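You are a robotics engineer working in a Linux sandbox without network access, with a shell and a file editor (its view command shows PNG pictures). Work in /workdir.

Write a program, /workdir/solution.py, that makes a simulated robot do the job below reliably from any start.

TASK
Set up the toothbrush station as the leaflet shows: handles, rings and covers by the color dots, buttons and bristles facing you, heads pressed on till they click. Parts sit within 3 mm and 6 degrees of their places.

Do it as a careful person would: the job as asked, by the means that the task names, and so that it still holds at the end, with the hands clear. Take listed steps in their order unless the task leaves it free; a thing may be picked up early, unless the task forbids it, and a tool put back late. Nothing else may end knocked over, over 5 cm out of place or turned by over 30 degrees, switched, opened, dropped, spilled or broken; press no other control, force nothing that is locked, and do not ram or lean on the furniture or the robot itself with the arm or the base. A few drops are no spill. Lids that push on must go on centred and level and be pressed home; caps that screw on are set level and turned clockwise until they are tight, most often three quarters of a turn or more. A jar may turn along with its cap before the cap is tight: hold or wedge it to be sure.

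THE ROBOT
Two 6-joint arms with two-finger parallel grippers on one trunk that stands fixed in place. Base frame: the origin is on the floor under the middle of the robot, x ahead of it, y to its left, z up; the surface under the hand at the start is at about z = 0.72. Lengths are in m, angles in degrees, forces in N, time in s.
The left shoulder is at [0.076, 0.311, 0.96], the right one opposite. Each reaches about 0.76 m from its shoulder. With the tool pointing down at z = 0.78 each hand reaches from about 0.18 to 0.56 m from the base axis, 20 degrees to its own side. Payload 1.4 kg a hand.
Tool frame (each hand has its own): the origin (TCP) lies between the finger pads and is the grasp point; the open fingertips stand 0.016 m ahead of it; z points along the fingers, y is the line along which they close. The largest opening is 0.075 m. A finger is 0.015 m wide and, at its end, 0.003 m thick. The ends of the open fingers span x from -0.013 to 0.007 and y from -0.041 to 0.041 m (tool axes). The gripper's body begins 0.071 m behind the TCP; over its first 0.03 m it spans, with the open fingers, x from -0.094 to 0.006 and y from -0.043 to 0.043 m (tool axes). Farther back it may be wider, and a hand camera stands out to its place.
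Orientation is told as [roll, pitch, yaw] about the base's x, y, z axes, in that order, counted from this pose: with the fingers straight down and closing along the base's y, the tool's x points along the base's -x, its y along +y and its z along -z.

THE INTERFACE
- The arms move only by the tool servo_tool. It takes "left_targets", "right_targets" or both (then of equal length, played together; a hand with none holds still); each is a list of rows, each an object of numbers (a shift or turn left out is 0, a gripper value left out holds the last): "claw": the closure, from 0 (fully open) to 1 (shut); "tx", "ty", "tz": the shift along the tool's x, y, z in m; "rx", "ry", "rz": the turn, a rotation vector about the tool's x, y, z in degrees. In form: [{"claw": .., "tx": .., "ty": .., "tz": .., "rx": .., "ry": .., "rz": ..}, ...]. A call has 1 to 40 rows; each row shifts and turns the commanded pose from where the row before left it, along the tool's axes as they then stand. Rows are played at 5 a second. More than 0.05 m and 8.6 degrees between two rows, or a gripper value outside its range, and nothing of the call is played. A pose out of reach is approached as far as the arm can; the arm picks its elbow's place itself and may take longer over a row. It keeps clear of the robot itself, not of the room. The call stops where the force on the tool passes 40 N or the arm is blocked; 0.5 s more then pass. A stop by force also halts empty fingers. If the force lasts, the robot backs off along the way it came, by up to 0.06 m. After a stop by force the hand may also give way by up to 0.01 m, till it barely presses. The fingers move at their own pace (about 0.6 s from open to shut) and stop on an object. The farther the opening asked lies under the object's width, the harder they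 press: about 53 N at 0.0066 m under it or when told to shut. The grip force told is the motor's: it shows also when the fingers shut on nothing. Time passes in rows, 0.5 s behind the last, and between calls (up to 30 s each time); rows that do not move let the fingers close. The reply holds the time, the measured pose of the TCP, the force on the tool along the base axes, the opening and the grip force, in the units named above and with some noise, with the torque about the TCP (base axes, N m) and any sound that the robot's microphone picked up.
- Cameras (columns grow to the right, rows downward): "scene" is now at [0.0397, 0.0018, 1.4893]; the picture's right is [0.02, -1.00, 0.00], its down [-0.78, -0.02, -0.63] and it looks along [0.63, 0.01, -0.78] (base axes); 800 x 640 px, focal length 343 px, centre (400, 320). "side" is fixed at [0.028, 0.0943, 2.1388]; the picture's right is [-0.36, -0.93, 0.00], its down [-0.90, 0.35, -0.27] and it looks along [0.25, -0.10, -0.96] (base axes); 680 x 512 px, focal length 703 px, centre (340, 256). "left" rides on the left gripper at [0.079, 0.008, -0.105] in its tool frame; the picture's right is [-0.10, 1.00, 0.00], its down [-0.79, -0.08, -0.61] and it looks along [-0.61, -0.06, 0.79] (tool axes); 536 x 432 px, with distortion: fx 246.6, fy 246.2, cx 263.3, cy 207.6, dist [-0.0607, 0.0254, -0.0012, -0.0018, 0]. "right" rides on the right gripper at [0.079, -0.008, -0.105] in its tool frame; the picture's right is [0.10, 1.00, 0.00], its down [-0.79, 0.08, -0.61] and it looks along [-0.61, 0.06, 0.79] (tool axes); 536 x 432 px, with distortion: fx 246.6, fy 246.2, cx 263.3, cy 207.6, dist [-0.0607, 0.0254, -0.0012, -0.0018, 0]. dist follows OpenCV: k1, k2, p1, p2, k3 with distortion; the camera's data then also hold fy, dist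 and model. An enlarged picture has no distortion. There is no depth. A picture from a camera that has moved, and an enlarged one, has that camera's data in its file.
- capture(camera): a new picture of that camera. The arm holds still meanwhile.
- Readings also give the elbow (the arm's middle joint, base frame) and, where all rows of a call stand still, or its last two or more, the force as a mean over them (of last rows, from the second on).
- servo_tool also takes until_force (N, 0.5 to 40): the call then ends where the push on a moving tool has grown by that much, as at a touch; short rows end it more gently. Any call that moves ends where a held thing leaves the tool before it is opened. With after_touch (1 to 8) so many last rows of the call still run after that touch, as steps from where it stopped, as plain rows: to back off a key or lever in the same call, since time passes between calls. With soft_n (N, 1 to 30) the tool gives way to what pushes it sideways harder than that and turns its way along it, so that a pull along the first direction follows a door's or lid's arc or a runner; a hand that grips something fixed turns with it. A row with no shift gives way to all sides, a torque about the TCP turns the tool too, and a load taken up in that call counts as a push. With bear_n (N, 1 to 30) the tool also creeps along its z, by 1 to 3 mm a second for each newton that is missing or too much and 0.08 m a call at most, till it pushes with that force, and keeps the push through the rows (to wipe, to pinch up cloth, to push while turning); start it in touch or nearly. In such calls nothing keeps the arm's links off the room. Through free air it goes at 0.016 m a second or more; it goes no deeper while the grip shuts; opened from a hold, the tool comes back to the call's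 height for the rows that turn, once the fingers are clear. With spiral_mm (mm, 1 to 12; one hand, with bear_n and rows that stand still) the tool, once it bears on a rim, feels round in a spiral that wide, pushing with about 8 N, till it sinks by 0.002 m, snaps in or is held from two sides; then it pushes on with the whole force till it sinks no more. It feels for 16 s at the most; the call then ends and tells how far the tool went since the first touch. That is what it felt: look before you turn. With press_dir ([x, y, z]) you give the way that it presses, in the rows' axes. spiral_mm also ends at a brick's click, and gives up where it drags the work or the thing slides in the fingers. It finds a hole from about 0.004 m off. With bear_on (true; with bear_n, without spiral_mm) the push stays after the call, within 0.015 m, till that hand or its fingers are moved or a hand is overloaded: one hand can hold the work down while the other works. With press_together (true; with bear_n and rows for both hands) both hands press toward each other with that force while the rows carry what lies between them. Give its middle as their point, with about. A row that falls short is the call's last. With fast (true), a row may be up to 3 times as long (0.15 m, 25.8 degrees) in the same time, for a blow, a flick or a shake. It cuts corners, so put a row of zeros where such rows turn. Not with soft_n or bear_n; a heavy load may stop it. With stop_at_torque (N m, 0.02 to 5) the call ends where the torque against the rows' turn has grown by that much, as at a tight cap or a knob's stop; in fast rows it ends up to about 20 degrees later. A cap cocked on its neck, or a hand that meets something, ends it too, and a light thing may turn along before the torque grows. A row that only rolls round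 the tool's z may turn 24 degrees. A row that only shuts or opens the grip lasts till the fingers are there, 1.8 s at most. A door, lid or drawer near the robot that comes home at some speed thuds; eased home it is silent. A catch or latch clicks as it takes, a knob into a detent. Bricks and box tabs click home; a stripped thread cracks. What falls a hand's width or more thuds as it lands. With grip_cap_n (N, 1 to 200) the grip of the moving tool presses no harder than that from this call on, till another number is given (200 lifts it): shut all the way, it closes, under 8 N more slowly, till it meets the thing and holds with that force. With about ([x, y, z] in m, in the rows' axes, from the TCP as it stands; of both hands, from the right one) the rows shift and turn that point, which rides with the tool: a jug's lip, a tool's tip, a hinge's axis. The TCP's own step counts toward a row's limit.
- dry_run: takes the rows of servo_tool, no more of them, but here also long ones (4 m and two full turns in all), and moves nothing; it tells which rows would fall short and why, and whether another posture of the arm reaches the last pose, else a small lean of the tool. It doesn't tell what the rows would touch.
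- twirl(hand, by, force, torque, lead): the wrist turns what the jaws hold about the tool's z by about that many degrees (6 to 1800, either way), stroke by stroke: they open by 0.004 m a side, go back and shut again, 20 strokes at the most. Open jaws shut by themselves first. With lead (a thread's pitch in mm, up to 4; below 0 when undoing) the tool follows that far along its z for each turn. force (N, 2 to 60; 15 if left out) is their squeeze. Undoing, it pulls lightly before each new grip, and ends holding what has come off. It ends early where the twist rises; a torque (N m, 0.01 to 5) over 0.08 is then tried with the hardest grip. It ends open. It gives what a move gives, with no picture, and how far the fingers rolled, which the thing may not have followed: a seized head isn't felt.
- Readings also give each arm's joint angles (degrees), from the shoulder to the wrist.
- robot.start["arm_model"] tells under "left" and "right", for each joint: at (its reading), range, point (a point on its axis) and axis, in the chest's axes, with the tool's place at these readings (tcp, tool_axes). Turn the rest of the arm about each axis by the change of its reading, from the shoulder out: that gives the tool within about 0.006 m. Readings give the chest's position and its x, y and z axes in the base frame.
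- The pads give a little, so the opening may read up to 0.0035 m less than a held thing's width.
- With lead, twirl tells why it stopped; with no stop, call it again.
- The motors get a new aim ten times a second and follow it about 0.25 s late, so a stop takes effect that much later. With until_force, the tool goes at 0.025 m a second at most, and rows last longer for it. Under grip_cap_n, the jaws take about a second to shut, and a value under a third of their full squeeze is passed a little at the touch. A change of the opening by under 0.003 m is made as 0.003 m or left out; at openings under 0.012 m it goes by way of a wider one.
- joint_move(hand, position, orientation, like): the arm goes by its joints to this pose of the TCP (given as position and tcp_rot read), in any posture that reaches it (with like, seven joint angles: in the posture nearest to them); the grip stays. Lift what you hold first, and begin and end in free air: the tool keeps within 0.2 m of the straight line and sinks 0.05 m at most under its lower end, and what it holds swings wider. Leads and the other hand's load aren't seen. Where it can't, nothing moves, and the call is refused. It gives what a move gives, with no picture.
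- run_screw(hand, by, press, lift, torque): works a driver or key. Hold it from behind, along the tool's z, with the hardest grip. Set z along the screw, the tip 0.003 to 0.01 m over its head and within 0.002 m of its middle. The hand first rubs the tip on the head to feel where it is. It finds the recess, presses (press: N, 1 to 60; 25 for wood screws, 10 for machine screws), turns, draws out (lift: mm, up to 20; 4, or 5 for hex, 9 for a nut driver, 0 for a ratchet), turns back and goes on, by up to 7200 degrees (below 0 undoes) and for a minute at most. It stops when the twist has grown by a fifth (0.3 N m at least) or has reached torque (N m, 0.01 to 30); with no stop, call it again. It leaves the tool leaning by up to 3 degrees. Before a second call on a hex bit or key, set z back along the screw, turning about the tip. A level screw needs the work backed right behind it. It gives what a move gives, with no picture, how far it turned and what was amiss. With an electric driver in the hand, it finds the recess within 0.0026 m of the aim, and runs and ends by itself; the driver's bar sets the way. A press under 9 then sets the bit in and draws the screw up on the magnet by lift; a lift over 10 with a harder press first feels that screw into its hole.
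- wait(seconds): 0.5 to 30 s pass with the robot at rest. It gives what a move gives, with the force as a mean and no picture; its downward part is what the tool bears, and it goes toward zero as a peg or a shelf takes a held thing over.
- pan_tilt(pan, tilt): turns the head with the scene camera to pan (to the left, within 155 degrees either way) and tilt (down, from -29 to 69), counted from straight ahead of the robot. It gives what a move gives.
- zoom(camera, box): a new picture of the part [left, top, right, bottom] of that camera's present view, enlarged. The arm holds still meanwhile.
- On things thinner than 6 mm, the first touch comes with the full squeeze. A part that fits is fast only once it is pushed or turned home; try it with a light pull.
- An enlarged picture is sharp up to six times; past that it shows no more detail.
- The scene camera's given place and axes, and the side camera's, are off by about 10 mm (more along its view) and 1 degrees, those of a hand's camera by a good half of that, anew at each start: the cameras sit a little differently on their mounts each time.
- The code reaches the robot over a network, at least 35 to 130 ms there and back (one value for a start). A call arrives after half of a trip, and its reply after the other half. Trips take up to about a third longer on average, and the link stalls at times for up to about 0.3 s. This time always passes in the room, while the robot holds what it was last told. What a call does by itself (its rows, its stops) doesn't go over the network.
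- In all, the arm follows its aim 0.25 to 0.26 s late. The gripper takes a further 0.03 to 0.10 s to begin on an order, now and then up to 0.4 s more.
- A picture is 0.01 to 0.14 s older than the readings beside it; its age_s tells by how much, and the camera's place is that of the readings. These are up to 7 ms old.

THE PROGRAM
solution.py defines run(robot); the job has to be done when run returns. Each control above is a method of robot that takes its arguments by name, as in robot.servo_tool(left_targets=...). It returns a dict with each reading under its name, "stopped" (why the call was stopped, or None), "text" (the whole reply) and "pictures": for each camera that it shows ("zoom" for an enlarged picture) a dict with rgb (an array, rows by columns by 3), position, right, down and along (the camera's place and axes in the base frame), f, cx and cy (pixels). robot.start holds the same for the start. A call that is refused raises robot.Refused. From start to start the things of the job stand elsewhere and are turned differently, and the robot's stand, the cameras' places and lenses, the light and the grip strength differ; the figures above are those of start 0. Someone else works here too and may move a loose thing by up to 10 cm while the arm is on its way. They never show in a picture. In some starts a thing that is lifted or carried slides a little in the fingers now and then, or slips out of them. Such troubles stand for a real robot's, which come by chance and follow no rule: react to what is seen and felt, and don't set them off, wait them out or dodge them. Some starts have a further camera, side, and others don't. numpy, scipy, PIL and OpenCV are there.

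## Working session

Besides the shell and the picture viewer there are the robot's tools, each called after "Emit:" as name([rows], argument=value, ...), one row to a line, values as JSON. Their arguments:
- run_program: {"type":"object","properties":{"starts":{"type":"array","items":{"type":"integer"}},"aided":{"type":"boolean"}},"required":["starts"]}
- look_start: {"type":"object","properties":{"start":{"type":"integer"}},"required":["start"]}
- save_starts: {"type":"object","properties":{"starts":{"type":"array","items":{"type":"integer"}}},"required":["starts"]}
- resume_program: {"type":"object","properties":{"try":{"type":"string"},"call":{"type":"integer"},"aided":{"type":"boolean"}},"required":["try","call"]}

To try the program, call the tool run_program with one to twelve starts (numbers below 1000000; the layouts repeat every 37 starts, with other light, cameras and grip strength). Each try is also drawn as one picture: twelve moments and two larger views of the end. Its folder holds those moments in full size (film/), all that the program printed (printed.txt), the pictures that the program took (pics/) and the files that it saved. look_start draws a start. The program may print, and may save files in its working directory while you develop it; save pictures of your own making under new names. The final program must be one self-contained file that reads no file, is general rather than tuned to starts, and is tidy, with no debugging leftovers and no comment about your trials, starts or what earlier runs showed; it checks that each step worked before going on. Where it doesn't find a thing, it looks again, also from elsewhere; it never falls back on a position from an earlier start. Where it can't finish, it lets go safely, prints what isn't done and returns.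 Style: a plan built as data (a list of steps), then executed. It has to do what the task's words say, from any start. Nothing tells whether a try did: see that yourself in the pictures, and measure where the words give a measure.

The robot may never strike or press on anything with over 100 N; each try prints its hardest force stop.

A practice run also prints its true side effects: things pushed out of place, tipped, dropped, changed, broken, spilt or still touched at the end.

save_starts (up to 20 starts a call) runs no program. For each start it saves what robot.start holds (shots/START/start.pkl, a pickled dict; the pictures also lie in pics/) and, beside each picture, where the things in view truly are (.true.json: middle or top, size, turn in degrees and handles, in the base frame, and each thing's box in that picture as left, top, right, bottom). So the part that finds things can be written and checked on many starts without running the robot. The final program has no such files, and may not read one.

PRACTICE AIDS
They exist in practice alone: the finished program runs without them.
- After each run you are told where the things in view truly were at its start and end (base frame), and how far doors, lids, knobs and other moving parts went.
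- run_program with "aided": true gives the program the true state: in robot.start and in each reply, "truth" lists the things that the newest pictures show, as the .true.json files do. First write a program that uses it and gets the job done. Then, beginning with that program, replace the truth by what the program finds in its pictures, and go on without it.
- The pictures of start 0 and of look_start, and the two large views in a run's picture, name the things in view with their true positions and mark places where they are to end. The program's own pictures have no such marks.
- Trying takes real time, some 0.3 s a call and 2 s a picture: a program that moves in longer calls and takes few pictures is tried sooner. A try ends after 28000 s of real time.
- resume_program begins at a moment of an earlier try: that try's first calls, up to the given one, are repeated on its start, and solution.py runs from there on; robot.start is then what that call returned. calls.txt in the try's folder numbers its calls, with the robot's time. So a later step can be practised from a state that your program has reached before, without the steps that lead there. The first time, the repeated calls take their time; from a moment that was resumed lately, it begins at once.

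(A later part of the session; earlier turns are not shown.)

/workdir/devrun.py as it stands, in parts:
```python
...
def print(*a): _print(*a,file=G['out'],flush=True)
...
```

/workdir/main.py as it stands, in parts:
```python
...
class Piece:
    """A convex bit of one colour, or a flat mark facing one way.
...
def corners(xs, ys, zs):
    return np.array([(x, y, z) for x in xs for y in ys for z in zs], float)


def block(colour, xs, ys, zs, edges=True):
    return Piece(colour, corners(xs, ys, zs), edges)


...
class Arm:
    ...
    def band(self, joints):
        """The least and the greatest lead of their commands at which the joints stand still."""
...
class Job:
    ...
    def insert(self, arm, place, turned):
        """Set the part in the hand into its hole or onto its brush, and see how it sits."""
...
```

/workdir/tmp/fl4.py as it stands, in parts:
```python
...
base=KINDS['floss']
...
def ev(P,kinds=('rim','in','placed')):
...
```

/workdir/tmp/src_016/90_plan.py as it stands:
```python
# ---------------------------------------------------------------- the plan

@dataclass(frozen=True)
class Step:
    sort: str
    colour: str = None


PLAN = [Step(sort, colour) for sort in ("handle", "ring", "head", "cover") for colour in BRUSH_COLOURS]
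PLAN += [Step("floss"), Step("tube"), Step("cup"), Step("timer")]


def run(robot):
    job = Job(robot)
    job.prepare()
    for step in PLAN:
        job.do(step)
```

```bash
cd /workdir; cat src/80_job.py
```

```text
# ---------------------------------------------------------------- actions

# Poses of the left hand as x, y, z, heading and pitch; the right hand's are mirrored.
STATION_VIEWS = ((-60, 90, 190, -25, 10), (-50, 20, 135, 5, 30), (-20, 130, 150, -55, 20))
SEARCH_VIEWS = ((-40, 300, 190, 10, 10), (110, 330, 200, 0, 25), (60, 460, 190, 45, 15), (90, 170, 240, -50, 20))
PARKED = (256, 480, 1010, 15, 15)
ASTRAY, MOST_ASKEW = 1.4, 4.2
SHUT = 4.0
SNAP_TRAVEL = 7.0
PRESSES = (3, 7, 10, 13, 16, 19, 22, 26, 30, 34)


def viewpoint(arm, x, y, z, heading, pitch):
    return shift(x, y * arm.side, z) @ aimed(heading * arm.side, pitch)


def within(*tolerances):
    """Weights for settling: the three shifts and the three turns may be off by so much."""
    return np.diag(1 / np.array(tolerances, float))


class Job:
    """The things that the arms can do to the parts.  Each raises Trouble if it doesn't work out."""

    def __init__(self, robot):
        self.scene = Scene(robot)
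        self.random = np.random.default_rng(0)
        self.misses = 0

    # Moving.

    def travel(self, arm, tool, solids=None):
        """Go to a pose by a way that keeps clear of everything."""
        goal = arm.joints_for(tool)
        if joint_margin(goal) < 1:
            raise Trouble(f"the {arm.name} arm doesn't reach there")
        solids = solids or self.scene.obstacles(arm, [arm.held])
        gaps = partial(arm.gaps, solids=solids + self.scene.other(arm).solids(), load=arm.load())
        for wanted, rounds in ((28, 4), (18, 4), (10, 8), (5, 12)):
            path = find_route(arm, goal, gaps, wanted, rounds, self.random)
            if path is not None:
                note("travel", arm, wanted, gaps(path).min())
                arm.follow(paced(path, gaps(path)), free=True)
                arm.relax(stopped=False)
                if abs(goal - arm.joints).max() > ASTRAY:
                    note("astray", goal - arm.joints)
                    arm.follow(np.linspace(arm.joints, goal, 5)[1:])
                return
        raise Trouble(f"the {arm.name} arm finds no clear way")

    @staticmethod
    def glide(arm, tool, speed=7.0):
        """Go to a pose in a straight line."""
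        path = tool_line(arm, arm.tool.world(), tool)
        if joint_margin(path[1:]).min() < 0:
            raise Trouble(f"the {arm.name} arm can't go straight there")
        path[0] = arm.joints
        arm.follow(paced(path, np.full(len(path), FAR), speed))

    def withdraw(self, arm):
        """Take the hand out from among things, if that is where it is."""
        way_back, arm.way_back = arm.way_back, None
        if way_back is not None:
            self.glide(arm, way_back)

    def park(self, arm, solids=None):
        tool = self.scene.base @ viewpoint(arm, *PARKED)
        if norm((tool - arm.tool.world())[:3, 3]) > 40:
            self.travel(arm, tool, solids)

    def park_both(self):
        for arm in self.scene.arms:
            self.park(arm)

    # Finding.

    def prepare(self):
        """Find the station and the parts, and learn where the hands and their cameras truly are."""
        scene = self.scene
        unknown = [box((0, 900), (-700, 700), (0, 860)), box((490, 900), (-400, 400), (0, 1020))]
        for arm in scene.arms:
            arm.relax()
            self.park(arm, [solid.moved(scene.base) for solid in unknown] + arm.trunk())
        if not scene.find_station():
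            raise Trouble("the station doesn't show")
        scene.overview()
        if len(scene.seen()) < len(scene.parts):
            scene.overview(TABLE_HALVES)
        scene.stands = [Frame(shift(*part.local[:2, 3], MAT_Z), solids=[part.kind.stand])
                        for part in scene.seen() if part.kind.stand]
        note("parts", scene)
        for arm in scene.arms:
            found = 0
            for view in STATION_VIEWS:
                self.travel(arm, viewpoint(arm, *view))
                if not found:
                    scene.calibrate_camera(arm)
                found += scene.calibrate_arm(arm)
            self.park(arm)
            if not found:
                raise Trouble(f"the {arm.name} camera doesn't show the station")

    def search(self, part):
        """Look for a part from the head, then with the hands' cameras from nearer by."""
        scene = self.scene
        self.park_both()
        for regions in (MAT_HALVES, TABLE_HALVES):
            scene.overview(regions)
            if part.state != "unseen":
                return
        for arm in scene.arms:
            for view in SEARCH_VIEWS:
                with suppress(Trouble):
                    self.travel(arm, viewpoint(arm, *view))
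                    scene.survey([scene.picture(arm.name)], forget=False)
                if part.state != "unseen":
                    return
            self.park(arm)
        raise Trouble(f"{part} doesn't show anywhere")

    def examine(self, part):
        """Look at a part from near by, to see better how it lies."""
        arm, tool = choose_viewpoint(self.scene, part, self.random)
        self.park(self.scene.other(arm))
        self.travel(arm, tool)
        self.scene.reconsider(arm, part, keep=True)

    # Taking.

    def approach(self, part, grasp):
        """Bring the open hand in front of a part, and make sure of the part and of the room around it."""
        scene, arm = self.scene, grasp.arm
        before = grasp.hold @ shift(z=-standoff(part, grasp.hold) - FIRST_LOOK)
        self.park(scene.other(arm))
        arm.grip(grasp.opening)
        expected = part.world()
        self.travel(arm, expected @ before)
        scene.overview([MAT_HALVES[int(expected[1, 3] < 0)]], forget=False)
        part.doubt((4, 4, 1 + part.touched + part.kind.peg / 2), 0.3)
        share = scene.look(arm, [part], part.points(), 8)
        if share < WELL_SHOWN:
            scene.reconsider(arm, part, keep=share > 0.5)
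        if part.state == "unseen":
            raise Trouble(f"{part} isn't where it was")
        if not part.kind.period or part.kind.period == 180:
            spin = heading_of(inverse(part.world()) @ expected)
            part.spin(spin - wrap(spin, part.kind.period) if part.kind.period else spin)
        moved = to_twist(inverse(expected @ grasp.hold) @ part.world() @ grasp.hold)
        if norm(moved[:3]) > 12 or norm(moved[3:]) > 15:
            raise Trouble(f"{part} has moved")
        joints = arm.joints_for(np.array(taking(part.world() @ grasp.hold, standoff(part, grasp.hold))))
        if arm.gaps(joints, scene.obstacles(arm, part.chain())).min() < (TIGHT / 2 if grasp.cost < 50 else 2 * TIGHTEST):
            raise Trouble(f"there is no room to take {part} this way")
        arm.settle(np.eye(4), part.world() @ before, within(2.5, 2, 6, 3, 3, 3), 2)

    def grab(self, part, grasp):
        """Close the hand on a part."""
        scene, arm = self.scene, grasp.arm
        part.missed.append(part.world() @ grasp.hold)
        self.approach(part, grasp)
        arm.way_back = arm.tool.world()
        self.glide(arm, part.world() @ grasp.hold)
        part.doubt((1, 1, 0.2), 0.2)
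        hidden = arm.sight(arm.tool.world()[None], scene.obstacles(arm, part.chain()))[0] < 2
        if not scene.look(arm, [part], part.points(), 4) and not hidden:
            part.lose()
            raise Trouble(f"{part} isn't between the fingers")
        arm.settle(np.eye(4), part.world() @ grasp.hold, within(1.6, 1, 0.3 * part.kind.bites[0] - 0.1, 2.5, 2.5, 2.5))
        arm.grip(0, grip_cap_n=part.kind.squeeze)
        arm.rest()
        note("gripped", part, arm.opening, arm.reply[arm.name + "_finger_force"])
        part.touched, self.misses = True, 0
        if arm.opening < SHUT:
            arm.grip(grasp.opening)
            part.lose()
            raise Trouble(f"the fingers shut on nothing instead of {part}")
        part.attach(arm.tool)
        part.state, part.missed, arm.held = "held", [], part
        centre, axis = Z * grasp.hold[2, 3], part.local[:3, 2]
        centred = shift(*apply(part.local, centre) * (1, 0, 1)) @ swing(axis, axis * (1, 0, 1))
        part.reset(centred @ pose(part.local[:3, :3]) @ shift(*-centre), 0, 0)
        self.loosen(arm, 0, (3, 0, 5))

    def pick(self, part, grasp):
        arm = grasp.arm
        self.grab(part, grasp)
        arm.way_back = shift(z=LIFT) @ arm.tool.world()
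        self.withdraw(arm)
        self.watch(arm, part.points(), 1.5)

    @staticmethod
    def loosen(arm, shifts, turns):
        """Doubt how the part sits in the hand: across it, along the pads' closing, and along it.

        The tube's turn shows only at its crimp, which the hand hides; so that stays as it was taken.
        """
        part, across, along = arm.held, arm.tool.world()[:3, 1], arm.held.world()[:3, 2]
        axes = pose(np.c_[unit(np.cross(across, along)), across, along])
        turn_shows = part.kind.period > 0 and part.sort != "tube"
        part.doubt(shifts, np.multiply(turns, (1, 1, turn_shows)), axes, inverse(part.local)[:3, 3] * Z)

    def watch(self, arm, points, slip, place=None):
        """Look at the part in the hand, which may have slipped so far, and at the place it is over."""
        part, stack = arm.held, place.stack if place else ()
        part.flatten(part.local[1, :3])
        self.loosen(arm, np.multiply(slip, (1, 0.3, 1)), np.multiply(slip, (0.4, 2, 0.7)))
        for host in stack[:1]:
            host.doubt(0.1, (0.2, 0.2, 0.3))
        if arm.opening < SHUT or not self.scene.look(arm, [part, *stack[:1]], points, 3 + 2 * slip, bool(place), stack[1:]):
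            raise Trouble(f"{part} doesn't show in the hand")

    # Putting.

    def hover(self, arm, place, turned):
        """Carry the part in the hand to above a place."""
        part = arm.held
        lifted = shift(z=part.kind.hover)
        self.travel(arm, lifted @ place.pose() @ turned @ inverse(part.local))
        mouth = apply(place.pose(), circle(25, part.kind.gate - 10))
        self.watch(arm, np.vstack([part.points(), mouth]), 2, place if place.manner == "home" else None)
        arm.settle(part.local, lifted @ place.pose() @ turned, within(1.5, 1.5, 9, 2, 2, 2 if part.kind.period else 99), 3)

    def line_up(self, arm, place, turned, gap=4.5):
        """Bring the part to where a turn of the shoulder alone takes it into the mouth of its place."""
        part, play = arm.held, arm.held.kind.play
        for attempt in range(6):
            gate = place.pose() @ turned @ shift(z=part.kind.gate)
            arc = arm.motions(part.local)[:3, 1]
            skew = arc[:2] / arc[2]
            goal = gate @ shift(*skew * gap, gap)
            weights = within(play, play, 3.5, 2, 2, 1.4 if part.kind.period else 99)
            weights[:2, 2] = -skew / play
            errors = weights @ to_twist(inverse(goal) @ part.world())
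            if attempt == 5:
                return norm(errors) < 3
            if not attempt or norm(errors) > 12:
                self.glide(arm, goal @ inverse(part.local), 5)
                arm.relax(stopped=False)
            if not arm.settle(part.local, goal, weights) and attempt and norm(errors) < 3:
                return True
            self.watch(arm, apply(gate, corners((-22, 22), (-22, 22), (-10, 28))), 0.2, place)

    def enter(self, arm, place, turned):
        """Lower the part a little, and see whether it goes into the mouth or stops on the rim."""
        part = arm.held
        gate = place.pose() @ turned @ shift(z=part.kind.gate)
        note("lined up", part, to_twist(inverse(gate) @ part.world()))
        for depth in (3, 5):
            arm.sink(part.local, gate[2, 3] - depth)
            with suppress(*[Trouble] * (part.sort == "ring")):
                self.watch(arm, apply(gate, corners((-22, 22), (-22, 22), (-10, 40))), 0.8, place)
            note("lowered", part, to_twist(inverse(gate) @ part.world()))
            sunk = gate[2, 3] - part.world()[2, 3]
            if part.sort == "ring" or not 1 < sunk < 2.2:
                break
        return sunk > (0.5 if part.sort == "ring" else 2.2)

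    @staticmethod
    def allow_for_rim(arm, place, turned):
        """A part that rests on the rim but seems to be over it is misjudged along the line of sight: aim off by that."""
        back = inverse(place.pose() @ turned @ shift(z=arm.held.kind.gate))
        foot, eye = (back @ arm.held.world())[:3, 3], (back @ arm.camera.world())[:3, 3]
        sight = unit(eye - foot)
        return turned @ shift(*sight * sight[2] / (sight[2] ** 2 + 0.05) * foot[2] * (0 < foot[2] < 4))

    def seat(self, arm, place, turned):
        """Take the part all the way down; False if it sticks on the way.  A ring is left to drop."""
        part = arm.held
        target = place.pose() @ turned @ shift(z=SNAP_TRAVEL * (part.sort == "head"))
        if part.sort == "ring":
            return True
        with suppress(Trouble):
            self.glide(arm, shift(*(target - part.world())[:3, 3]) @ arm.tool.world(), 4)
            if part.sort == "cover":
                arm.settle(part.local, target, within(1, 1, 2, 3, 3, 99), 3)
        note("seated", part, to_twist(inverse(target) @ part.world()), arm.reply[arm.name + "_contact_force"])
        if part.world()[2, 3] - target[2, 3] > 7:
            self.glide(arm, place.pose() @ turned @ shift(z=part.kind.gate + 8) @ inverse(part.local), 5)
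            self.watch(arm, part.points(), 3, place)
            return False
        if part.sort == "head" and abs(heading_of(turned)) < 7 and can_press(inverse(part.local)):
            self.press(arm, arm.joints_for(target @ inverse(part.local)))
        return True

    def insert(self, arm, place, turned):
        """Set the part in the hand into its hole or onto its brush, and see how it sits."""
        part = arm.held
        self.hover(arm, place, turned)
        arm.way_back, arm.sounds = arm.tool.world(), []
        for failed in range(5):
            aim = turned @ shift(*self.random.uniform(-1, 1, 2) * part.kind.play * (failed > 1))
            if self.line_up(arm, place, aim):
                if not self.enter(arm, place, aim):
                    turned = self.allow_for_rim(arm, place, turned)
                elif self.seat(arm, place, turned):
                    break
        else:
            raise Trouble(f"{part} doesn't go in")
        self.let_go(arm)
        self.inspect(arm, part, place)

    @staticmethod
    def press(arm, posture):
        """Push the part in the hand along its axis, harder and harder till it clicks."""
        for force in PRESSES:
            if any("snap" in sound for sound in arm.sounds):
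                break
            arm.play(np.linspace(arm.commanded(), arm.pushing(posture, arm.held.local, force), 4)[1:])
            note("press", force, arm.reply[arm.name + "_contact_force"], arm.held.world()[:3, 3], arm.sounds[-1])
        arm.play(np.linspace(arm.commanded(), arm.neutral(arm.joints), 5)[1:])

    def lay_down(self, arm, place, turned):
        """Stand or lay the part in the hand on the table."""
        part, target = arm.held, place.pose() @ turned
        with suppress(Trouble):
            self.hover(arm, place, turned)
        self.travel(arm, shift(z=14) @ target @ inverse(part.local))
        with suppress(Trouble):
            self.glide(arm, shift(z=5) @ target @ inverse(part.local), 5)
            arm.sink(part.local, target[2, 3] - 2)
        self.let_go(arm)
        part.reluctance[arm.side] += DETOUR / 3
        part.reset(shift(*(part.local - target)[:2, 3]) @ target, (3, 3, 0.5), (0.7, 0.7, 3))
        if not self.scene.look(arm, [part], part.points(), 8):
            part.lose()

    def let_go(self, arm):
        part = arm.held
        arm.rest()
        arm.grip(min(WIDEST, arm.opening + SPARE_OPENING - 3))
        arm.way_back = arm.tool.world() @ shift(z=-standoff(part, inverse(part.local)))
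        part.flatten()
        part.attach(None)
        part.state, arm.held = "loose", None
        arm.rest()
        self.withdraw(arm)

    def inspect(self, arm, part, place):
        """See whether a part that was just let go sits as it should, and if so, count it as placed."""
        kind, clicked = part.kind, any("snap" in sound for sound in arm.sounds)
        part.attach(place.host())
        seated = place.local @ turn(Z, heading_of(inverse(place.local) @ part.local))
        part.reset(seated, (1, 1, 3), (1.5, 1.5, 4 * bool(kind.period)))
        shown = self.scene.look(arm, [part, *place.stack[:1]], part.points(), 5, True, place.stack[1:])
        note("placed", part, to_twist(inverse(place.local) @ part.local))
        if clicked if part.sort == "head" else shown and place.takes(part):
            part.state = "placed"
            part.reset(place.local @ turn(Z, heading_of(inverse(place.local) @ part.local)), 0.3, 0.7)
            if part.sort == "head":
                part.attach(None)       # The handle may have turned under it, which shows only from the front.
        elif not shown:
            part.lose()
            raise Trouble(f"{part} doesn't show in its place")

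    # Whole moves.

    def take(self, part, home, waiting=()):
        """Pick up a part, for its home or else for a spot aside; or first, what is in its way."""
        scene, places = self.scene, [home] if home else []
        grasp = choose_grasp(scene, part, places)
        if grasp.cost > DETOUR:
            places += spots_for(scene, part)
            grasp = choose_grasp(scene, part, places)
        blocker = find_blocker(scene, part, places, grasp, waiting) if len(waiting) < 2 else None
        note("grasp", part, grasp, blocker)
        if blocker:
            self.take(blocker, None, (*waiting, part))
        elif np.isfinite(grasp.cost):
            self.pick(part, grasp)
        else:
            self.examine(part)
            raise Trouble(f"there is no way to take {part} as it seems to lie")

    def put(self, arm, home=None):
        """Put the part in the hand in its home, or aside if it has none or doesn't get there."""
        part = arm.held
        places = spots_for(self.scene, part) + [home] * (home is not None and self.misses < 2)
        cost, place, turned = choose_put(self.scene, arm, places, home)
        note("put", part, cost, place.manner, place.pose()[:3, 3], heading_of(turned))
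        if not np.isfinite(cost):
            raise Trouble(f"{part} can't be put anywhere as it is held")
        if place is home and place.stack and part.kind.period:
            turned = turned @ turn(Z, -np.clip(heading_of(place.pose()) / 2, -3, 3))
        self.misses += 1
        (self.insert if place.manner == "home" else self.lay_down)(arm, place, turned)

    def advance(self, part, home):
        """One move toward having a part in its home, or aside if none is given; True if that part was moved."""
        scene = self.scene
        if not scene.holder():
            if part.state == "unseen" or scene.overview():
                self.search(part)
            self.take(part, home)
        arm = scene.holder()
        wanted = arm.held is part
        self.put(arm, home if wanted else None)
        return wanted

    def brush(self, handle):
        """A handle, and its head if that is on it."""
        return [part for part in self.scene.parts
                if part.colour == handle.colour and part.kind.period and part.state == "placed"]

    def askew(self, handle):
        """The worst heading in a brush, and the turn that makes that least."""
        headings = [heading_of(part.world()) for part in self.brush(handle)]
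        return max(map(abs, headings)), -(max(headings) + min(headings)) / 2

    def straighten(self, handle):
        """Turn a handle in its hole, with all that is on it, till the brush faces the robot."""
        grasp, home = choose_grasp(self.scene, handle, [handle.home]), handle.home.local
        note("grasp", handle, grasp, None)
        if not np.isfinite(grasp.cost):
            raise Trouble(f"there is no way to turn {handle}")
        arm, heading = grasp.arm, heading_of(handle.local) + self.askew(handle)[1]
        try:
            self.grab(handle, grasp)
            self.glide(arm, handle.world() @ turn(Z, heading - heading_of(handle.world())) @ inverse(handle.local), 3)
            arm.settle(handle.local, home @ turn(Z, heading), within(3, 3, 4, 3, 3, 1), 3)
        finally:
            if arm.held:
                self.let_go(arm)
            handle.state = "placed"
            handle.reset(home @ turn(Z, np.clip(heading_of(handle.local), -15, 15)), 0.3, 0.7)

    def review(self, part):
        """See from the head whether a placed part sits as it should; if not, it is to be done again.

        A handle can't have left its hole, but it may have turned.  Returns whether all is well.
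        """
        scene, before = self.scene, part.local
        if part.sort == "handle":
            part.doubt(0.3, (0.5, 0.5, 5))
        else:
            part.doubt((1.5, 1.5, 1), (4, 4, 5 * bool(part.kind.period)), about=Z * part.kind.height / 2)
        share, _ = fit([scene.picture("scene", part.points())], [part], [part], scene.bodies(), 5)[part]
        note("review", part, share * 100, to_twist(inverse(part.home.local) @ part.local))
        if part.sort == "handle":
            part.reset(part.home.local @ turn(Z, heading_of(part.local if share > 0.4 else before)), 0.3, 0.7)
            for head in self.brush(part)[1:]:
                head.attach(part)
            worst, cure = self.askew(part)
            note("askew", part, worst, cure)
            return worst < MOST_ASKEW or abs(cure) < 1.5
        if share < 0.3:
            part.lose()
        elif not part.home.takes(part, 1.0):
            part.state = "loose"
        return part.state == "placed"

    def recover(self):
        """After trouble: notice if a part has left the hand, and take the hands clear."""
        for arm in self.scene.arms:
            with suppress(Trouble):
                if arm.held:
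                    arm.rest()
                if arm.held and arm.opening < SHUT:
                    arm.held.lose()
                    arm.held = None
                self.withdraw(arm)
```

```bash
cd /workdir; cat > tmp/fl5.py <<'EOF'
import sys; sys.path.insert(0,'/workdir/tmp')
from fl4 import *
def make2(w,t,b,ct=4,top=50,band=(36.6,37.6),bz=1):
    def slab(*prof): return np.vstack([np.vstack([corners((-t+b,t-b),(-y,y),(z,)),corners((-t,t),(-y+b*k,y-b*k),(z+b*dz,))]) for y,z,k,dz in prof])
    return lambda _:[Piece('purple',slab((w,0,1,bz),(w,band[0],1,0))),block('white',(-t,t),(-w,w),band),Piece('purple',slab((w,band[1],1,0),(w,top-ct,1,-.4),(w-ct,top,.4,-1)))]
ev(base.pieces)
for a in ((19.7,7.9,.8),(19.8,8,1.0),(20,8,1.2)): print(a); ev(make2(*a))
EOF
time python tmp/fl5.py
```

```text
in front n13 to 0.18±0.39 z -3.60±1.32 s0.92 | in side n12 to 0.76±0.57 z -3.33±1.18 s0.84 | placed front n13 to 0.81±0.61 z -0.18±0.26 s0.92 | placed side n15 to 0.26±0.58 z -0.22±0.25 s0.90 | rim front n17 to -0.04±0.25 z -0.21±0.14 s0.93 | rim side n3 to 0.06±0.10 z -0.44±0.05 s0.83
(19.7, 7.9, 0.8)
in front n13 to 0.89±0.42 z -3.26±1.24 s0.89 | in side n12 to 0.66±0.33 z -3.32±1.33 s0.86 | placed front n13 to 1.49±0.31 z 0.20±0.15 s0.97 | placed side n15 to 0.08±0.55 z -0.10±0.25 s0.91 | rim front n17 to 0.91±0.29 z -0.05±0.14 s0.93 | rim side n3 to 0.14±0.12 z -0.29±0.07 s0.87
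(19.8, 8, 1.0)
in front n13 to 0.34±0.30 z -3.41±1.27 s0.90 | in side n12 to 0.39±0.36 z -3.46±1.31 s0.86 | placed front n13 to 1.12±0.34 z 0.06±0.14 s0.98 | placed side n15 to 0.21±0.38 z -0.11±0.18 s0.91 | rim front n17 to 0.83±0.31 z -0.26±0.11 s0.93 | rim side n3 to -0.07±0.10 z -0.45±0.07 s0.87
(20, 8, 1.2)
in front n13 to -0.66±0.29 z -3.79±1.35 s0.92 | in side n12 to 0.49±0.44 z -3.51±1.21 s0.85 | placed front n13 to -0.17±0.42 z -0.21±0.14 s0.98 | placed side n15 to 0.60±0.54 z -0.06±0.27 s0.91 | rim front n17 to 0.81±0.32 z -0.50±0.17 s0.93 | rim side n3 to -0.45±0.04 z -0.73±0.12 s0.87
real	1m14.648s
user	1m10.698s
sys	0m0.508s
```

```bash
cd /workdir; cat src/30_shapes.py | sed -n 1,70p; cat src/32_kinds.py
```

```text
MAT_Z, TABLE_Z, HOLE_DEPTH = -30.0, -42.0, 22.0
BRUSH_ROW, DOT_ROW, FRONT_ROW = 30.0, 7.0, -36.0
BRUSH_PLACES = (93.0, 31.0, -31.0, -93.0)
FRONT_PLACES = {"tube": 95.0, "floss": 30.0, "timer": -34.0, "cup": -93.0}
FACING_ROBOT = turn(Y, -90)


def station_pieces():
    pieces = [block("white", (-65, 65), (-130, 130), (-0.1, 0)),
              block("hole", (-64, 64), (-129, 129), (MAT_Z, -1), edges=False)]
    for y in BRUSH_PLACES:
        pieces += [disc("hole", 13.5, shift(BRUSH_ROW, y)), disc("dot", 6, shift(DOT_ROW, y))]
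    for kind, radius in (("tube", 14.5), ("timer", 10.5), ("cup", 17.5)):
        pieces.append(disc("hole", radius, shift(FRONT_ROW, FRONT_PLACES[kind])))
    slot = corners((-8.75, 8.75), (-20.75, 20.75), (0,))
    return pieces + [mark("hole", slot, shift(FRONT_ROW, FRONT_PLACES["floss"]))]


def handle_pieces(colour):
    return [lathe(colour, (0, 11.9), (1.1, 13), (2, 13)),
            lathe("white", (2, 13), (26, 13)),
            lathe(colour, (26, 13), (98.5, 13), (120.7, 10.6), (122, 9.8)),
            lathe("white", (122, 4.2), (128, 4.2), (128.5, 3.7), facets=24),
            lathe("steel", (128.5, 2), (145.5, 2), (146.8, 0.8), facets=16),
            disc("white", 5, shift(-13.55, 0, 84) @ FACING_ROBOT),
            disc("white", 3, shift(-13.55, 0, 68) @ FACING_ROBOT)]


def ring_pieces(colour):
    return [lathe(colour, (0, 9.6), (0.4, 10), (5.6, 10), (6, 9.6)),
            disc("hole", 5.3, shift(z=6)), disc("hole", 5.3, turn(X, 180))]


def rounded_block(xs, ys, zs, radius):
    inner = corners(*[(low + radius, high - radius) for low, high in (xs, ys, zs)])
    outward = unit(corners((-1, 0, 1), (-1, 0, 1), (-1, 0, 1)))
    points = (inner[:, None] + radius * outward).reshape(-1, 3)
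    return points[ConvexHull(points).vertices]


def head_pieces(_):
    return [lathe("white", (0, 6.6), (0.7, 7.25), (12.2, 7.25), (20, 6)),
            lathe("white", (20, 6), (47, 3.55)),
            Piece("white", rounded_block((-1, 4.65), (-5.55, 5.55), (44, 66), 2.2)),
            block("bristle", (-7.8, -1), (-3.9, 3.9), (48.2, 63.9))]


def cover_pieces(colour):
    return [lathe(colour, (0, 12.5), (28, 12.5), (31, 10.5)), disc("hole", 9.9, turn(X, 180))]


def tube_pieces(_):
    waist, crimp = circle(1, 62) * (8.4, 17, 1), circle(1, 99.5) * (0.9, 20.6, 1)
    return [lathe("orange", (0, 13.2), (0.8, 14), (24, 14)), Piece("ivory", np.vstack([circle(13.5, 24), waist])),
            Piece("ivory", np.vstack([waist, crimp])), mark("white", crimp, np.eye(4))]


def floss_pieces(_):
    section = (-7.85, 7.85), (-19.7, 19.7)
    lid = np.vstack([corners(*section, (37.6, 45)), corners((-7.6, 7.6), (-16.4, 16.4), (49.8,))])
    return [block("purple", *section, (0, 36.6)), block("white", *section, (36.6, 37.6)), Piece("purple", lid)]


def timer_pieces(_):
    return [lathe("red", (0, 9.1), (0.9, 10), (8, 10)), lathe("red", (62, 10), (69.1, 10), (70, 9.1)),
            lathe("sand", (8, 6), (24, 6), (35, 0.8), facets=16)]


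def cup_pieces(_):
    return [lathe("teal", (0, 16.5), (0.5, 17), (24, 17)), lathe("teal", (24, 17), (48, 20.1)),
# ---------------------------------------------------------------- the parts

@dataclass(frozen=True)
class Kind:
    """What is known of a kind of part.  Its origin is the middle of its lower end."""

    pieces: object
    solids: tuple
    period: float                       # turn about its axis that changes nothing; 0 if round
    holds: tuple                        # heights at which the pads take it, best first
    squeeze: float
    seat: float = -HOLE_DEPTH           # height of its origin over the station's top or a handle's foot
    gate: float = HOLE_DEPTH            # how far over its seat it has to be lined up
    play: float = 0.6                   # how well it has to be lined up there
    flats: float = 15.0                 # angle between the directions that the fingers may close along
    bites: tuple = (10, 7, 5)           # how far the fingertips may reach past the hold
    pitch: float = 25.0                 # best lean of the fingers from its axis
    weight: float = 0.1
    give: float = 0.0                   # share by which that squeeze flattens it
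    stand: Solid = None                 # the rails or the peg that it is laid out on
    peg: float = 0.0                    # how high that holds it over the mat
    rests: tuple = ("upright", "lying", "leaning")

    @property
    def height(self):
        return max(solid.at[2, 3] + solid.half[2] for solid in self.solids)

    @property
    def hover(self):
        """How far over its seat it is clear of what takes it."""
        return max(self.gate, (SHAFT_TOP - self.seat) * (self.seat > 0)) + 14


SHOULDER_TOP, COLLAR_TOP, SHAFT_TOP = 122.0, 128.5, 146.8
BUTTONS = (58, 95)
ANY_REST = (*Kind.rests, "upside down")
BRUSH_ORDER = ("handle", "ring", "head", "cover")
FRONT_ORDER = ("floss", "tube", "cup", "timer")
KINDS = {
    "handle": Kind(handle_pieces, (rod(13, 0, SHOULDER_TOP), rod(4.5, SHOULDER_TOP, SHAFT_TOP)), 360,
                   (68, 76, 60, 52, 44, 108), 40, pitch=55, weight=0.8, stand=box((10, 85), (-26, 26), (0, 4), slack=7)),
    "tube": Kind(tube_pieces, (rod(14, 0, 40), box((-11, 11), (-18, 18), (40, 66), 8), box((-7, 7), (-20.6, 20.6), (66, 99.5))),
                 180, (48, 56, 36, 12), 13, flats=90, pitch=35, weight=0.3, give=0.078),
    "cup": Kind(cup_pieces, (rod(20.1, 0, 48),), 0, (41, 33, 12), 10, play=0.5, rests=ANY_REST),
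    "floss": Kind(floss_pieces, (box((-7.9, 7.9), (-19.7, 19.7), (0, 49.8)),), 180, (41, 33, 22, 10), 20, play=0.45, flats=90),
    "timer": Kind(timer_pieces, (rod(10, 0, 70),), 0, (66, 56, 46, 35, 24, 14, 4), 18, rests=ANY_REST),
    "cover": Kind(cover_pieces, (rod(12.5, 0, 31),), 0, (19, 25, 12), 14, COLLAR_TOP + 38, 28, play=0.8, rests=ANY_REST),
    "head": Kind(head_pieces, (rod(8, 0, 66),), 360, (18,), 45, COLLAR_TOP, SHAFT_TOP - COLLAR_TOP,
                 pitch=5, stand=rod(3, 0, 15, slack=4)),
    "ring": Kind(ring_pieces, (rod(10, 0, 6),), 0, (3.5,), 14, SHOULDER_TOP, COLLAR_TOP - SHOULDER_TOP,
                 bites=(3.5, 2), pitch=20, stand=rod(5, 0, 14, slack=4), peg=8, rests=("upright", "leaning")),
}


class Part(Frame):
    """One thing to set up.  Its state is "unseen", "loose", "held" or "placed"."""

    def __init__(self, sort, colour=None):
        self.sort, self.colour, self.kind = sort, colour, KINDS[sort]
        super().__init__(pieces=self.kind.pieces(colour), solids=self.kind.solids)
        self.state, self.touched, self.home = "unseen", False, None
        self.missed = []                # the hand's poses in the failed tries to take it
        self.reluctance = {1: 0, -1: 0}     # an added cost of setting it aside on the left and on the right

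    def __str__(self):
        return f"the {self.colour} {self.sort}" if self.colour else f"the {self.sort}"

    def middle(self):
        return apply(self.world(), Z * self.kind.height / 2)

    def spin(self, degrees):
        """Turn the model about its axis; the doubt stays as it lies in the world."""
        both = np.kron(np.eye(2), turn(Z, degrees)[:3, :3])
        self.local, self.covariance = self.local @ turn(Z, degrees), both.T @ self.covariance @ both

    def flatten(self, across=(0, 0, 0)):
        """Shape the model as a grip along one of its own directions does; without one, as it is when free."""
        if self.kind.give:
            narrowing = np.eye(3) - self.kind.give * np.outer(across, across)
            self.pieces = [Piece(piece.colour, piece.points @ narrowing, facing=piece.facing)
                           for piece in self.kind.pieces(self.colour)]

    def lose(self):
        self.flatten()
        self.attach(None)
        self.state = "unseen"

    def movable(self):
        """Whether it may be set aside: what still waits on its peg or rails had better stay there."""
        return self.state == "loose" and (self.touched or self.kind.stand is None)
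```

```bash
cd /workdir; cat src/60_scene.py; cat src/90_plan.py
```

```text
# ---------------------------------------------------------------- what stands where

TABLE_HEIGHT = 720.0
HEAD_AIMS = ((0, 62), (0, 45), (25, 55), (-25, 55))
MAT = ((-100.5, 196), (-396, 396))
SUPPORTS = ((0.0, (-65, 65), (-130, 130)), (MAT_Z, (-104, 200), (-400, 400)), (TABLE_Z, (-999, 999), (-999, 999)))
MAT_HALVES = [corners((-130, 330), ys, (TABLE_Z, 20)) for ys in ((-25, 480), (-480, 25))]
TABLE_HALVES = [corners((-170, 560), ys, (TABLE_Z, 20)) for ys in ((-30, 620), (-620, 30))]
HEADINGS = turn(Z, np.arange(0, 360, 15))
RESTS = {"upright": HEADINGS[:12:2], "lying": HEADINGS @ turn(Y, 90),
         "leaning": HEADINGS @ turn(Y, 45), "upside down": HEADINGS[:12:2] @ turn(X, 180)}
# For each way to rest: the doubt of height, tilt and heading, and how much less likely it is.
REST_DOUBTS = {"upright": (1, 0.7, 0, 0), "lying": (1, 3, 8, 0.11),
               "leaning": (5, 12, 12, 0.15), "upside down": (1, 0.7, 0, 0.12)}
LEAFLET_LEAN = turn(Y, 29)
WELL_SHOWN = 0.68


def fixtures():
    """The table with its basket, the mat, the station and the leaflet (origin at its foot)."""
    basket = (101, 388), (-603, -420), (TABLE_Z, 24)
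    table = Frame(pieces=[block("wood", (-162, 578), (-600, 600), (-70, TABLE_Z), edges=False),
                          block("paper", *basket, edges=False)],
                  solids=[box((-165, 600), (-620, 620), (-120, TABLE_Z), slack=4), box(*basket)])
    mat = Frame(pieces=[block("mat", *MAT, (MAT_Z - 0.1, MAT_Z))],
                solids=[box(*SUPPORTS[1][1:], (-60, MAT_Z), slack=4)])
    station = Frame(pieces=station_pieces(), solids=[box(*SUPPORTS[0][1:], (-60, 0), slack=3)])
    sheet = corners((0, 0.1), (-211, 211), (0, 307))
    leaflet = Frame(shift(230, 0, TABLE_Z), pieces=[Piece("paper", apply(LEAFLET_LEAN, sheet))],
                    solids=[box((-1, 60), (-214, 214), (0, 310)).moved(LEAFLET_LEAN)])
    return table, mat, station, leaflet


class Scene:
    """The robot's picture of the table, and the ways to keep it true."""

    def __init__(self, robot):
        self.robot = robot
        self.arms = [Arm(robot, name) for name in SIDES]
        self.table, self.mat, self.station, self.leaflet = self.fixtures = fixtures()
        self.stands = []
        self.parts = [Part(sort, colour) for sort in KINDS for colour in
                      (BRUSH_COLOURS if sort in ("handle", "ring", "cover") else [None] * (4 if sort == "head" else 1))]
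        self.head, self.dots = Frame(), {}
        self.lenses = {arm.name: arm.lens for arm in self.arms}
        self.cameras = {"scene": self.head} | {arm.name: arm.camera for arm in self.arms}
        self.gains = dict.fromkeys(self.cameras, np.ones(3, np.float32))
        self.stand_at(shift(-350, 0, TABLE_Z - TABLE_HEIGHT))

    def stand_at(self, base):
        self.base = base
        for arm in self.arms:
            arm.base = base
            arm.refresh()

    def seen(self):
        return [part for part in self.parts if part.state != "unseen"]

    def bodies(self):
        """Everything that shows in pictures."""
        limbs = [limb for arm in self.arms for limb in arm.links + arm.fingers if limb.pieces]
        return [*self.fixtures, *self.seen(), *limbs]

    def obstacles(self, arm, but=()):
        things = [thing for thing in (*self.fixtures, *self.stands, *self.seen()) if thing not in but]
        return [solid for thing in things for solid in thing.placed_solids()] + arm.trunk()

    def other(self, arm):
        return next(other for other in self.arms if other is not arm)

    def holder(self):
        return next((arm for arm in self.arms if arm.held), None)

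    def view_of(self, camera, picture):
        return View(balanced(picture["rgb"], self.gains[camera]), picture["f"],
                    (picture["cx"] - 0.5, picture["cy"] - 0.5), self.cameras[camera])

    def picture(self, camera, points=None, margin=12.0):
        """A picture that holds the points, as much enlarged as they allow; all the view without."""
        lens = self.lenses[camera]
        size = np.array(lens["rgb"].shape[1::-1], float)
        middle, half = size / 2, size / 2
        if points is not None:
            local = apply(inverse(self.cameras[camera].world()), points)
            depth = np.maximum(local[:, 2:], 20)
            pixels = lens["f"] * local[:, :2] / depth + (lens["cx"], lens["cy"])
            spare = margin * lens["f"] / np.median(depth)
            low, high = np.clip(pixels.min(0) - spare, 0, size), np.clip(pixels.max(0) + spare, 0, size)
            half = half * np.clip(max((high - low) / size), 1 / 6, 1)
            middle = np.clip((low + high) / 2, half, size - half)
        reply = self.robot.zoom(camera=camera, box=np.r_[middle - half, middle + half].tolist())
        return self.view_of(camera, reply["pictures"]["zoom"])

    def balance(self, camera, view):
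        """Correct a camera's colour cast by the mat: the greenest of what shows where the mat is thought to be."""
        evidence = Evidence(view, self.bodies())
        shown = evidence.view.image[evidence.known == COLOURS.index("mat")] + 1
        if len(shown) < 300:
            return
        greenness = shown[:, 1] / shown[:, 0]
        tint = np.median(shown[greenness > np.percentile(greenness, 85) - 0.12], 0)
        if tint[1] > 0.95 * tint[0]:
            gains = self.gains[camera] * MAT_TINT / tint
            gains = np.clip(gains / gains.mean(), 0.75, 1.33).astype(np.float32)
            self.gains[camera], view.image = gains, balanced(view.image, gains / self.gains[camera])

    @staticmethod
    def slide(body, evidence, reach):
        """Slide a body along its level to where its colours show best; returns the area that agrees."""
        anchor = body.local[:3, 3]
        offset, score, _ = evidence.match(body, reach)
        body.local = pose(body.local[:3, :3], evidence.view.on_level(evidence.view.project(anchor) + offset, anchor[2]))
        return score

    def find_station(self):
        """Find the station with the head's camera and make it the origin; False if it doesn't show."""
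        for pan, tilt in HEAD_AIMS:
            self.robot.pan_tilt(pan=pan, tilt=tilt)
            self.robot.wait(seconds=0.5)
            self.lenses["scene"] = self.robot.capture(camera="scene")["pictures"]["scene"]
            told = camera_pose(self.lenses["scene"])
            self.head.local, self.gains["scene"] = self.base @ told, np.ones(3, np.float32)
            view = self.picture("scene")
            self.balance("scene", view)
            evidence, guesses = Evidence(view, []), []
            for yaw in range(-30, 31, 6):
                guess = Frame(turn(Z, yaw), pieces=self.station.pieces + self.mat.pieces)
                self.slide(guess, evidence, 300)
                guesses.append((self.slide(guess, evidence, 40), guess.local))
            self.head.reset(inverse(max(guesses, key=lambda guess: guess[0])[1]) @ self.head.local, 10, 1)
            self.head.doubt(10, (0, 0, 3), about=apply(inverse(self.head.local), np.zeros(3)))
            self.balance("scene", view)
            marks = [self.station, self.mat]
            fit([view], marks, [self.head], marks, 30)
            self.head.doubt(3, 0.3)
            views = [view, self.picture("scene", self.station.points())]
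            if fit(views, marks, [self.head], marks, 5)[self.station][0] > 0.45:
                found = self.head.local @ inverse(told)
                level = turn(Z, heading_of(found))
                self.stand_at(shift(*self.head.local[:3, 3] - apply(level, told[:3, 3])) @ level)
                self.read_dots(views[1])
                self.find_leaflet(view)
                return True
        return False

    def read_dots(self, view):
        spots = view.project(np.array([apply(shift(DOT_ROW, y), circle(3, 0, 12)) for y in BRUSH_PLACES]))
        colours = np.median(view.sample(spots), 1)[:, None]
        hues = cv2.cvtColor(colours, cv2.COLOR_RGB2HSV)[..., 0]
        places, choices = linear_sum_assignment(abs(wrap(hues - COLOUR_TABLE[:len(BRUSH_COLOURS), 0])))
        self.dots = {BRUSH_COLOURS[choice]: BRUSH_PLACES[place] for place, choice in zip(places, choices)}

    def find_leaflet(self, view):
        evidence = Evidence(view, [self.table, self.mat, self.station])
        for reach in (120, 30):
            self.slide(self.leaflet, evidence, reach)
        self.leaflet.doubt((15, 15, 1), (0.2, 2, 3))
        fit([view], [self.leaflet], [self.leaflet], self.fixtures, 25)

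    def lay(self, part, orientation, view, pixel):
        """Put a part, turned so, on whatever lies behind a pixel, with its middle on that pixel."""
        centred = orientation @ shift(z=-part.kind.height / 2)
        part.local = centred
        above = -part.points()[:, 2].min() + part.kind.peg * (not part.touched)
        for level, xs, ys in SUPPORTS:
            middle = view.on_level(pixel, level + above)
            if xs[0] < middle[0] < xs[1] and ys[0] < middle[1] < ys[1]:
                break
        part.local = shift(*middle) @ centred

    def best_rest(self, part, evidence, pixel, orientations, reach):
        """Lay a part near a pixel in that of the orientations which its colours speak for most."""
        guesses = []
        for orientation in orientations:
            self.lay(part, orientation, evidence.view, pixel)
            offset, score, _ = evidence.match(part, reach)
            guesses.append((score, pixel + offset, orientation))
        score, pixel, orientation = max(guesses, key=lambda guess: guess[0])
        self.lay(part, orientation, evidence.view, pixel)
        return score, pixel, orientation

    def merit(self, part, views, evidence, most=0.0):
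        """Fit a part from where it is guessed to be, and rate the outcome by its outline and its colours."""
        doubt, fits = part.covariance, []
        for _, same in groupby(views, lambda view: view.frame):
            part.covariance = doubt
            fits.append(fit(list(same), [part], [part], self.bodies() + [part], 6)[part])
        shares, lengths = np.transpose(fits)
        share, length = np.average(shares, weights=lengths), lengths.sum()
        _, score, area = evidence.match(part)
        framed = evidence.view.contains(evidence.view.project(part.points())).mean()
        note(part, share, length, score / max(area, 40), most)
        return share * min(1, length / 40) * np.clip(score / max(most, 0.6 * area, 1), 0, 1) * (0.5 + 0.5 * framed)

    def explain(self, part, views, evidence, seed):
        """How well the part explains a patch of colour, and its likeliest pose there with its doubt."""
        kind, found = part.kind, [(0, None, None)]
        rolls = turn(Z, np.arange(0, kind.period or 1, 15))
        guesses = {rest: self.best_rest(part, evidence, seed, RESTS[rest], 8 + kind.height / 2) for rest in kind.rests}
        most = max(score for score, *_ in guesses.values())
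        for rest, (score, pixel, orientation) in guesses.items():
            if score < max(40, 0.4 * most):
                continue
            self.best_rest(part, evidence, pixel, orientation @ rolls, 8)
            height, tilt, heading, rarity = REST_DOUBTS[rest]
            part.reset(part.local, (3, 3, height), (tilt, tilt, heading), about=Z * kind.height / 2)
            part.doubt(0, (0, 0, 10 * bool(kind.period)), axes=part.local)
            found.append((self.merit(part, views, evidence, most) - rarity, part.local, part.covariance))
        return max(found, key=lambda guess: guess[0])

    def explain_at_home(self, part, views, evidence):
        """The same for a part that may be in or on its home, turned in any way."""
        found = []
        for heading, height in product(np.arange(0, part.kind.period or 1, 30), (0, 8)):
            part.reset(part.home.pose() @ turn(Z, heading) @ shift(z=height), (1.5, 1.5, 4), (4, 4, 15 * bool(part.kind.period)))
            found.append((self.merit(part, views, evidence), part.local, part.covariance))
        return max(found, key=lambda guess: guess[0])

    def find(self, alike, views, evidences):
        """Look for unseen parts that look alike, wherever their colours show."""
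        found = []
        for evidence in evidences:
            found += [(*self.explain_at_home(part, views, evidence), part) for part in alike if part.touched and part.home]
            for seed in evidence.seeds(alike[0], 2 + 2 * len(alike)):
                found.append((*self.explain(alike[0], views, evidence, seed), None))
                if len(alike) == 1 and found[-1][0] > 0.7:
                    break
        taken = []
        for merit, local, covariance, owner in sorted(found, key=lambda guess: -guess[0]):
            part = owner or next((part for part in alike if part not in taken), None)
            if merit < 0.35 or part is None:
                break
            middle = apply(local, Z * part.kind.height / 2)
            if part not in taken and all(norm(other.middle() - middle) > 20 for other in taken):
                part.local, part.covariance, part.state = local, covariance, "loose"
                part.attach(owner and owner.home.host())
                taken.append(part)
                for evidence in evidences:
                    evidence.include(part)

    def is_gone(self, part, views):
        """Whether the head's views show that a part is no longer there.  If it has only shifted, it is followed."""
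        views = [view for view in views if view.frame is self.head and view.contains(view.project(part.points()), 8).all()]
        outlines = [Outline(view, part, self.bodies()) for view in views]
        outlines = [outline for outline in outlines if len(outline.points) >= 8]
        for outline in outlines:
            outline.search(3)
        share, length = support(outlines, 2.0)
        if length < 40 or share > 0.5:
            return False
        shifted = Frame(part.world(), pieces=part.pieces)
        shifted.doubt((6, 6, 0.5), 0.5)
        others = [body for body in self.bodies() if body is not part]
        if fit(views, [shifted], [shifted], others + [shifted], 10)[shifted][0] < 0.55:
            return True
        if norm((shifted.local - part.world())[:3, 3]) > 8:
            part.attach(None)
            part.local, part.covariance = shifted.local, shifted.covariance
        return False

    def survey(self, views, forget=True):
        """Look for the unseen parts and for loose ones that the views show to be gone.

        Returns those that were gone and don't show elsewhere; unless forgotten, they stay as they were.
        """
        gone = {part: (part.parent, part.local, part.covariance) for part in self.parts
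                if part.state == "loose" and self.is_gone(part, views)}
        for part in gone:
            part.lose()
        missing = [part for part in self.parts if part.state == "unseen"]
        if missing:
            evidences = [Evidence(view, self.bodies()) for view in views]
            for _, alike in groupby(missing, lambda part: (part.sort, part.sort == "head" or part.colour)):
                self.find(list(alike), views, evidences)
        note("survey", self, views, gone, missing)
        lost = [part for part in gone if part.state == "unseen"]
        if not forget:
            for part in lost:
                part.parent, part.local, part.covariance = gone[part]
                part.state = "loose"
        return lost

    def overview(self, regions=MAT_HALVES, forget=True):
        return self.survey([self.picture("scene", region, 0) for region in regions], forget)

    def look(self, arm, parts, points, reach, overhead=False, marks=()):
        """Correct where the hand and the parts are by new pictures.

        Returns the share of the first part's outline that they bear out; 0 if they don't match.
        """
        views = [self.picture(camera, points) for camera in [arm.name] + ["scene"] * overhead]
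        free, targets, bodies = [arm.tool, *parts], [self.station, *parts, *marks], self.bodies()
        before = [(frame.local, frame.covariance) for frame in free]
        note("looking", self, arm, views, parts, marks, reach)
        outcomes = [(0.0, before)]
        for widening in (1, 3):
            for frame, (local, covariance) in zip(free, before):
                frame.local, frame.covariance = local, covariance * widening ** 2
            shares = fit(views, targets, free, bodies, reach * widening)
            note("look", views, targets, bodies, shares, free, before)
            (share, length), (station_share, station_length) = shares[parts[0]], shares[self.station]
            if share > max(0.38, outcomes[-1][0] + 0.1) and length > 15 and (station_share > 0.5 or station_length < 60):
                outcomes.append((share, [(frame.local, frame.covariance) for frame in free]))
            if outcomes[-1][0] > WELL_SHOWN:
                break
        share, after = outcomes[-1]
        for frame, (local, covariance) in zip(free, after):
            frame.local, frame.covariance = local, covariance
        if share:
            arm.learn()
        return share

    def reconsider(self, arm, part, keep):
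        """Seek a part anew, from the head and from a hand.  If it isn't found it is unseen, or else kept as it was."""
        before = part.parent, part.local, part.covariance
        views = [self.picture(camera, part.middle() + corners(*[(-110, 110)] * 3)) for camera in ("scene", arm.name)]
        part.lose()
        self.survey(views, forget=False)
        if part.state == "unseen" and keep:
            (part.parent, part.local, part.covariance), part.state = before, "loose"

    def calibrate_camera(self, arm):
        """Find how the hand's camera sits on its mount, from pictures of the fingers."""
        shots = []
        for opening in (25, 60):
            arm.grip(opening)
            arm.rest()
            tips = apply(arm.tool.world(), corners((-30, 10), (-45, 45), (-30, 20)))
            shots.append((self.picture(arm.name, tips), [Frame(finger.local, arm.tool, finger.pieces) for finger in arm.fingers]))
        for reach, doubt in ((14, (7, 0.7)), (3, (3, 0.5))):
            arm.camera.reset(arm.camera.local, *doubt)
            shares = [fit([view], fingers, [arm.camera], fingers + [arm.tool], reach) for view, fingers in shots]
        note("camera", arm, shares)
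        if min(share for found in shares for share, _ in found.values()) < 0.35:
            raise Trouble(f"the {arm.name} camera doesn't show its fingers")

    def calibrate_arm(self, arm):
        """Find where the hand is, from a picture of the station."""
        view, marks, bodies = self.picture(arm.name, self.station.points(), 70), [self.station, self.mat], self.bodies()
        self.balance(arm.name, view)
        arm.tool.doubt(3, 0.3)
        prior = arm.tool.covariance
        Evidence(view, [arm.tool, *arm.fingers]).align(arm.tool, marks)
        for reach in (12, 4):
            arm.tool.covariance = prior
            shares = fit([view], marks, [arm.tool], bodies, reach)
        note("look", [view], marks, bodies, shares, [arm.tool], [(arm.tool_at(arm.joints), prior)])
        if shares[self.station][0] < 0.6:
            arm.refresh()
            return False
        arm.tool.doubt(0.3, 0.05)
        arm.learn()
        self.balance(arm.name, view)
        return True


# ---------------------------------------------------------------- the plan

MOVES_PER_STEP, CHECK_ROUNDS, PASSES = 7, 3, 3
MISHAPS = (Trouble, ArithmeticError, LookupError, ValueError, cv2.error)


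@contextmanager
def attempt(job, subject):
    """Whatever goes wrong inside is told, and the hands are taken clear."""
    try:
        yield
    except MISHAPS as trouble:
        print(f"Working on {subject}: {trouble}.")
        note("trouble", trouble)
        job.recover()


@dataclass
class Move:
    """A step: bring a part to its home, or without one, set it aside."""

    part: Part
    home: Place = None

    def carry_out(self, job):
        part, home = self.part, self.home
        for _ in range(MOVES_PER_STEP):
            if part.state == "placed" or home and any(below.state != "placed" for below in home.stack):
                return
            with attempt(job, part):
                if job.advance(part, home) and home is None:
                    return


@dataclass
class Check:
    """A step: with the hands clear, look the parts over and put right those that need it."""

    parts: list

    def carry_out(self, job):
        for rounds_left in reversed(range(CHECK_ROUNDS + 1)):
            clear_away(job)
            amiss = []
            with attempt(job, "the check"):
                amiss = [part for part in self.parts if part.state == "placed" and not job.review(part)]
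            if not amiss or not rounds_left:
                return
            for part in amiss:
                if part.state == "placed":
                    with attempt(job, part):
                        job.straighten(part)
                Move(part, part.home).carry_out(job)


def clear_away(job):
    """Put down whatever is still held and take the hands clear."""
    for arm in job.scene.arms:
        for _ in range(3):
            with attempt(job, f"the {arm.name} hand"):
                if arm.held:
                    job.put(arm)
                job.park(arm)


def assign_homes(scene, parts):
    """Handles go by their dots, and the rest of each brush onto its handle; the others have their holes."""
    heads = sorted(parts["head"], key=lambda head: head.local[1, 3])
    for head, colour in zip(heads, sorted(scene.dots, key=scene.dots.get)):
        head.colour = colour
    stacks = dict.fromkeys(scene.dots, ())
    for part in (part for sort in BRUSH_ORDER for part in parts[sort]):
        stack = stacks[part.colour]
        at = (0, 0) if stack else (BRUSH_ROW, scene.dots[part.colour])
        part.home, stacks[part.colour] = Place(shift(*at, part.kind.seat), stack), (*stack, part)
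    for part in (part for sort in FRONT_ORDER for part in parts[sort]):
        part.home = Place(shift(FRONT_ROW, FRONT_PLACES[part.sort], part.kind.seat))


def make_plan(scene):
    """The leaflet's steps in order; ahead of them, setting aside what the brushes would hem in."""
    outer_first = sorted(scene.parts, key=lambda part: -abs(part.local[1, 3]))
    parts = {sort: [part for part in outer_first if part.sort == sort] for sort in KINDS}
    assign_homes(scene, parts)
    front = [part for sort in FRONT_ORDER for part in parts[sort]]
    for part in front:
        rate_sides(scene, part)

    def moves(some):
        return [Move(part, part.home) for part in some]

    return [*(Move(part) for part in front if would_be_hemmed_in(scene, part)),
            *moves(parts["handle"]), Check(parts["handle"]),
            *moves(parts["ring"]),
            *moves(parts["head"]), Check(parts["handle"]),
            *moves(parts["cover"]), Check(parts["handle"] + parts["cover"]),
            *moves(front), Check(parts["handle"] + parts["cover"] + front)]


def run(robot):
    job = Job(robot)
    try:
        job.prepare()
    except Trouble as trouble:
        print(f"Nothing is done: {trouble}.")
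        return
    plan = make_plan(job.scene)
    for _ in range(PASSES):
        for step in plan:
            step.carry_out(job)
        missing = [part for part in job.scene.parts if part.state != "placed"]
        if not missing:
            break
        plan = [step for step in plan[:-1] if isinstance(step, Move) and step.home] + plan[-1:]
    print(f"Not in place: {', '.join(map(str, missing))}." if missing else "The station is set up.")
```

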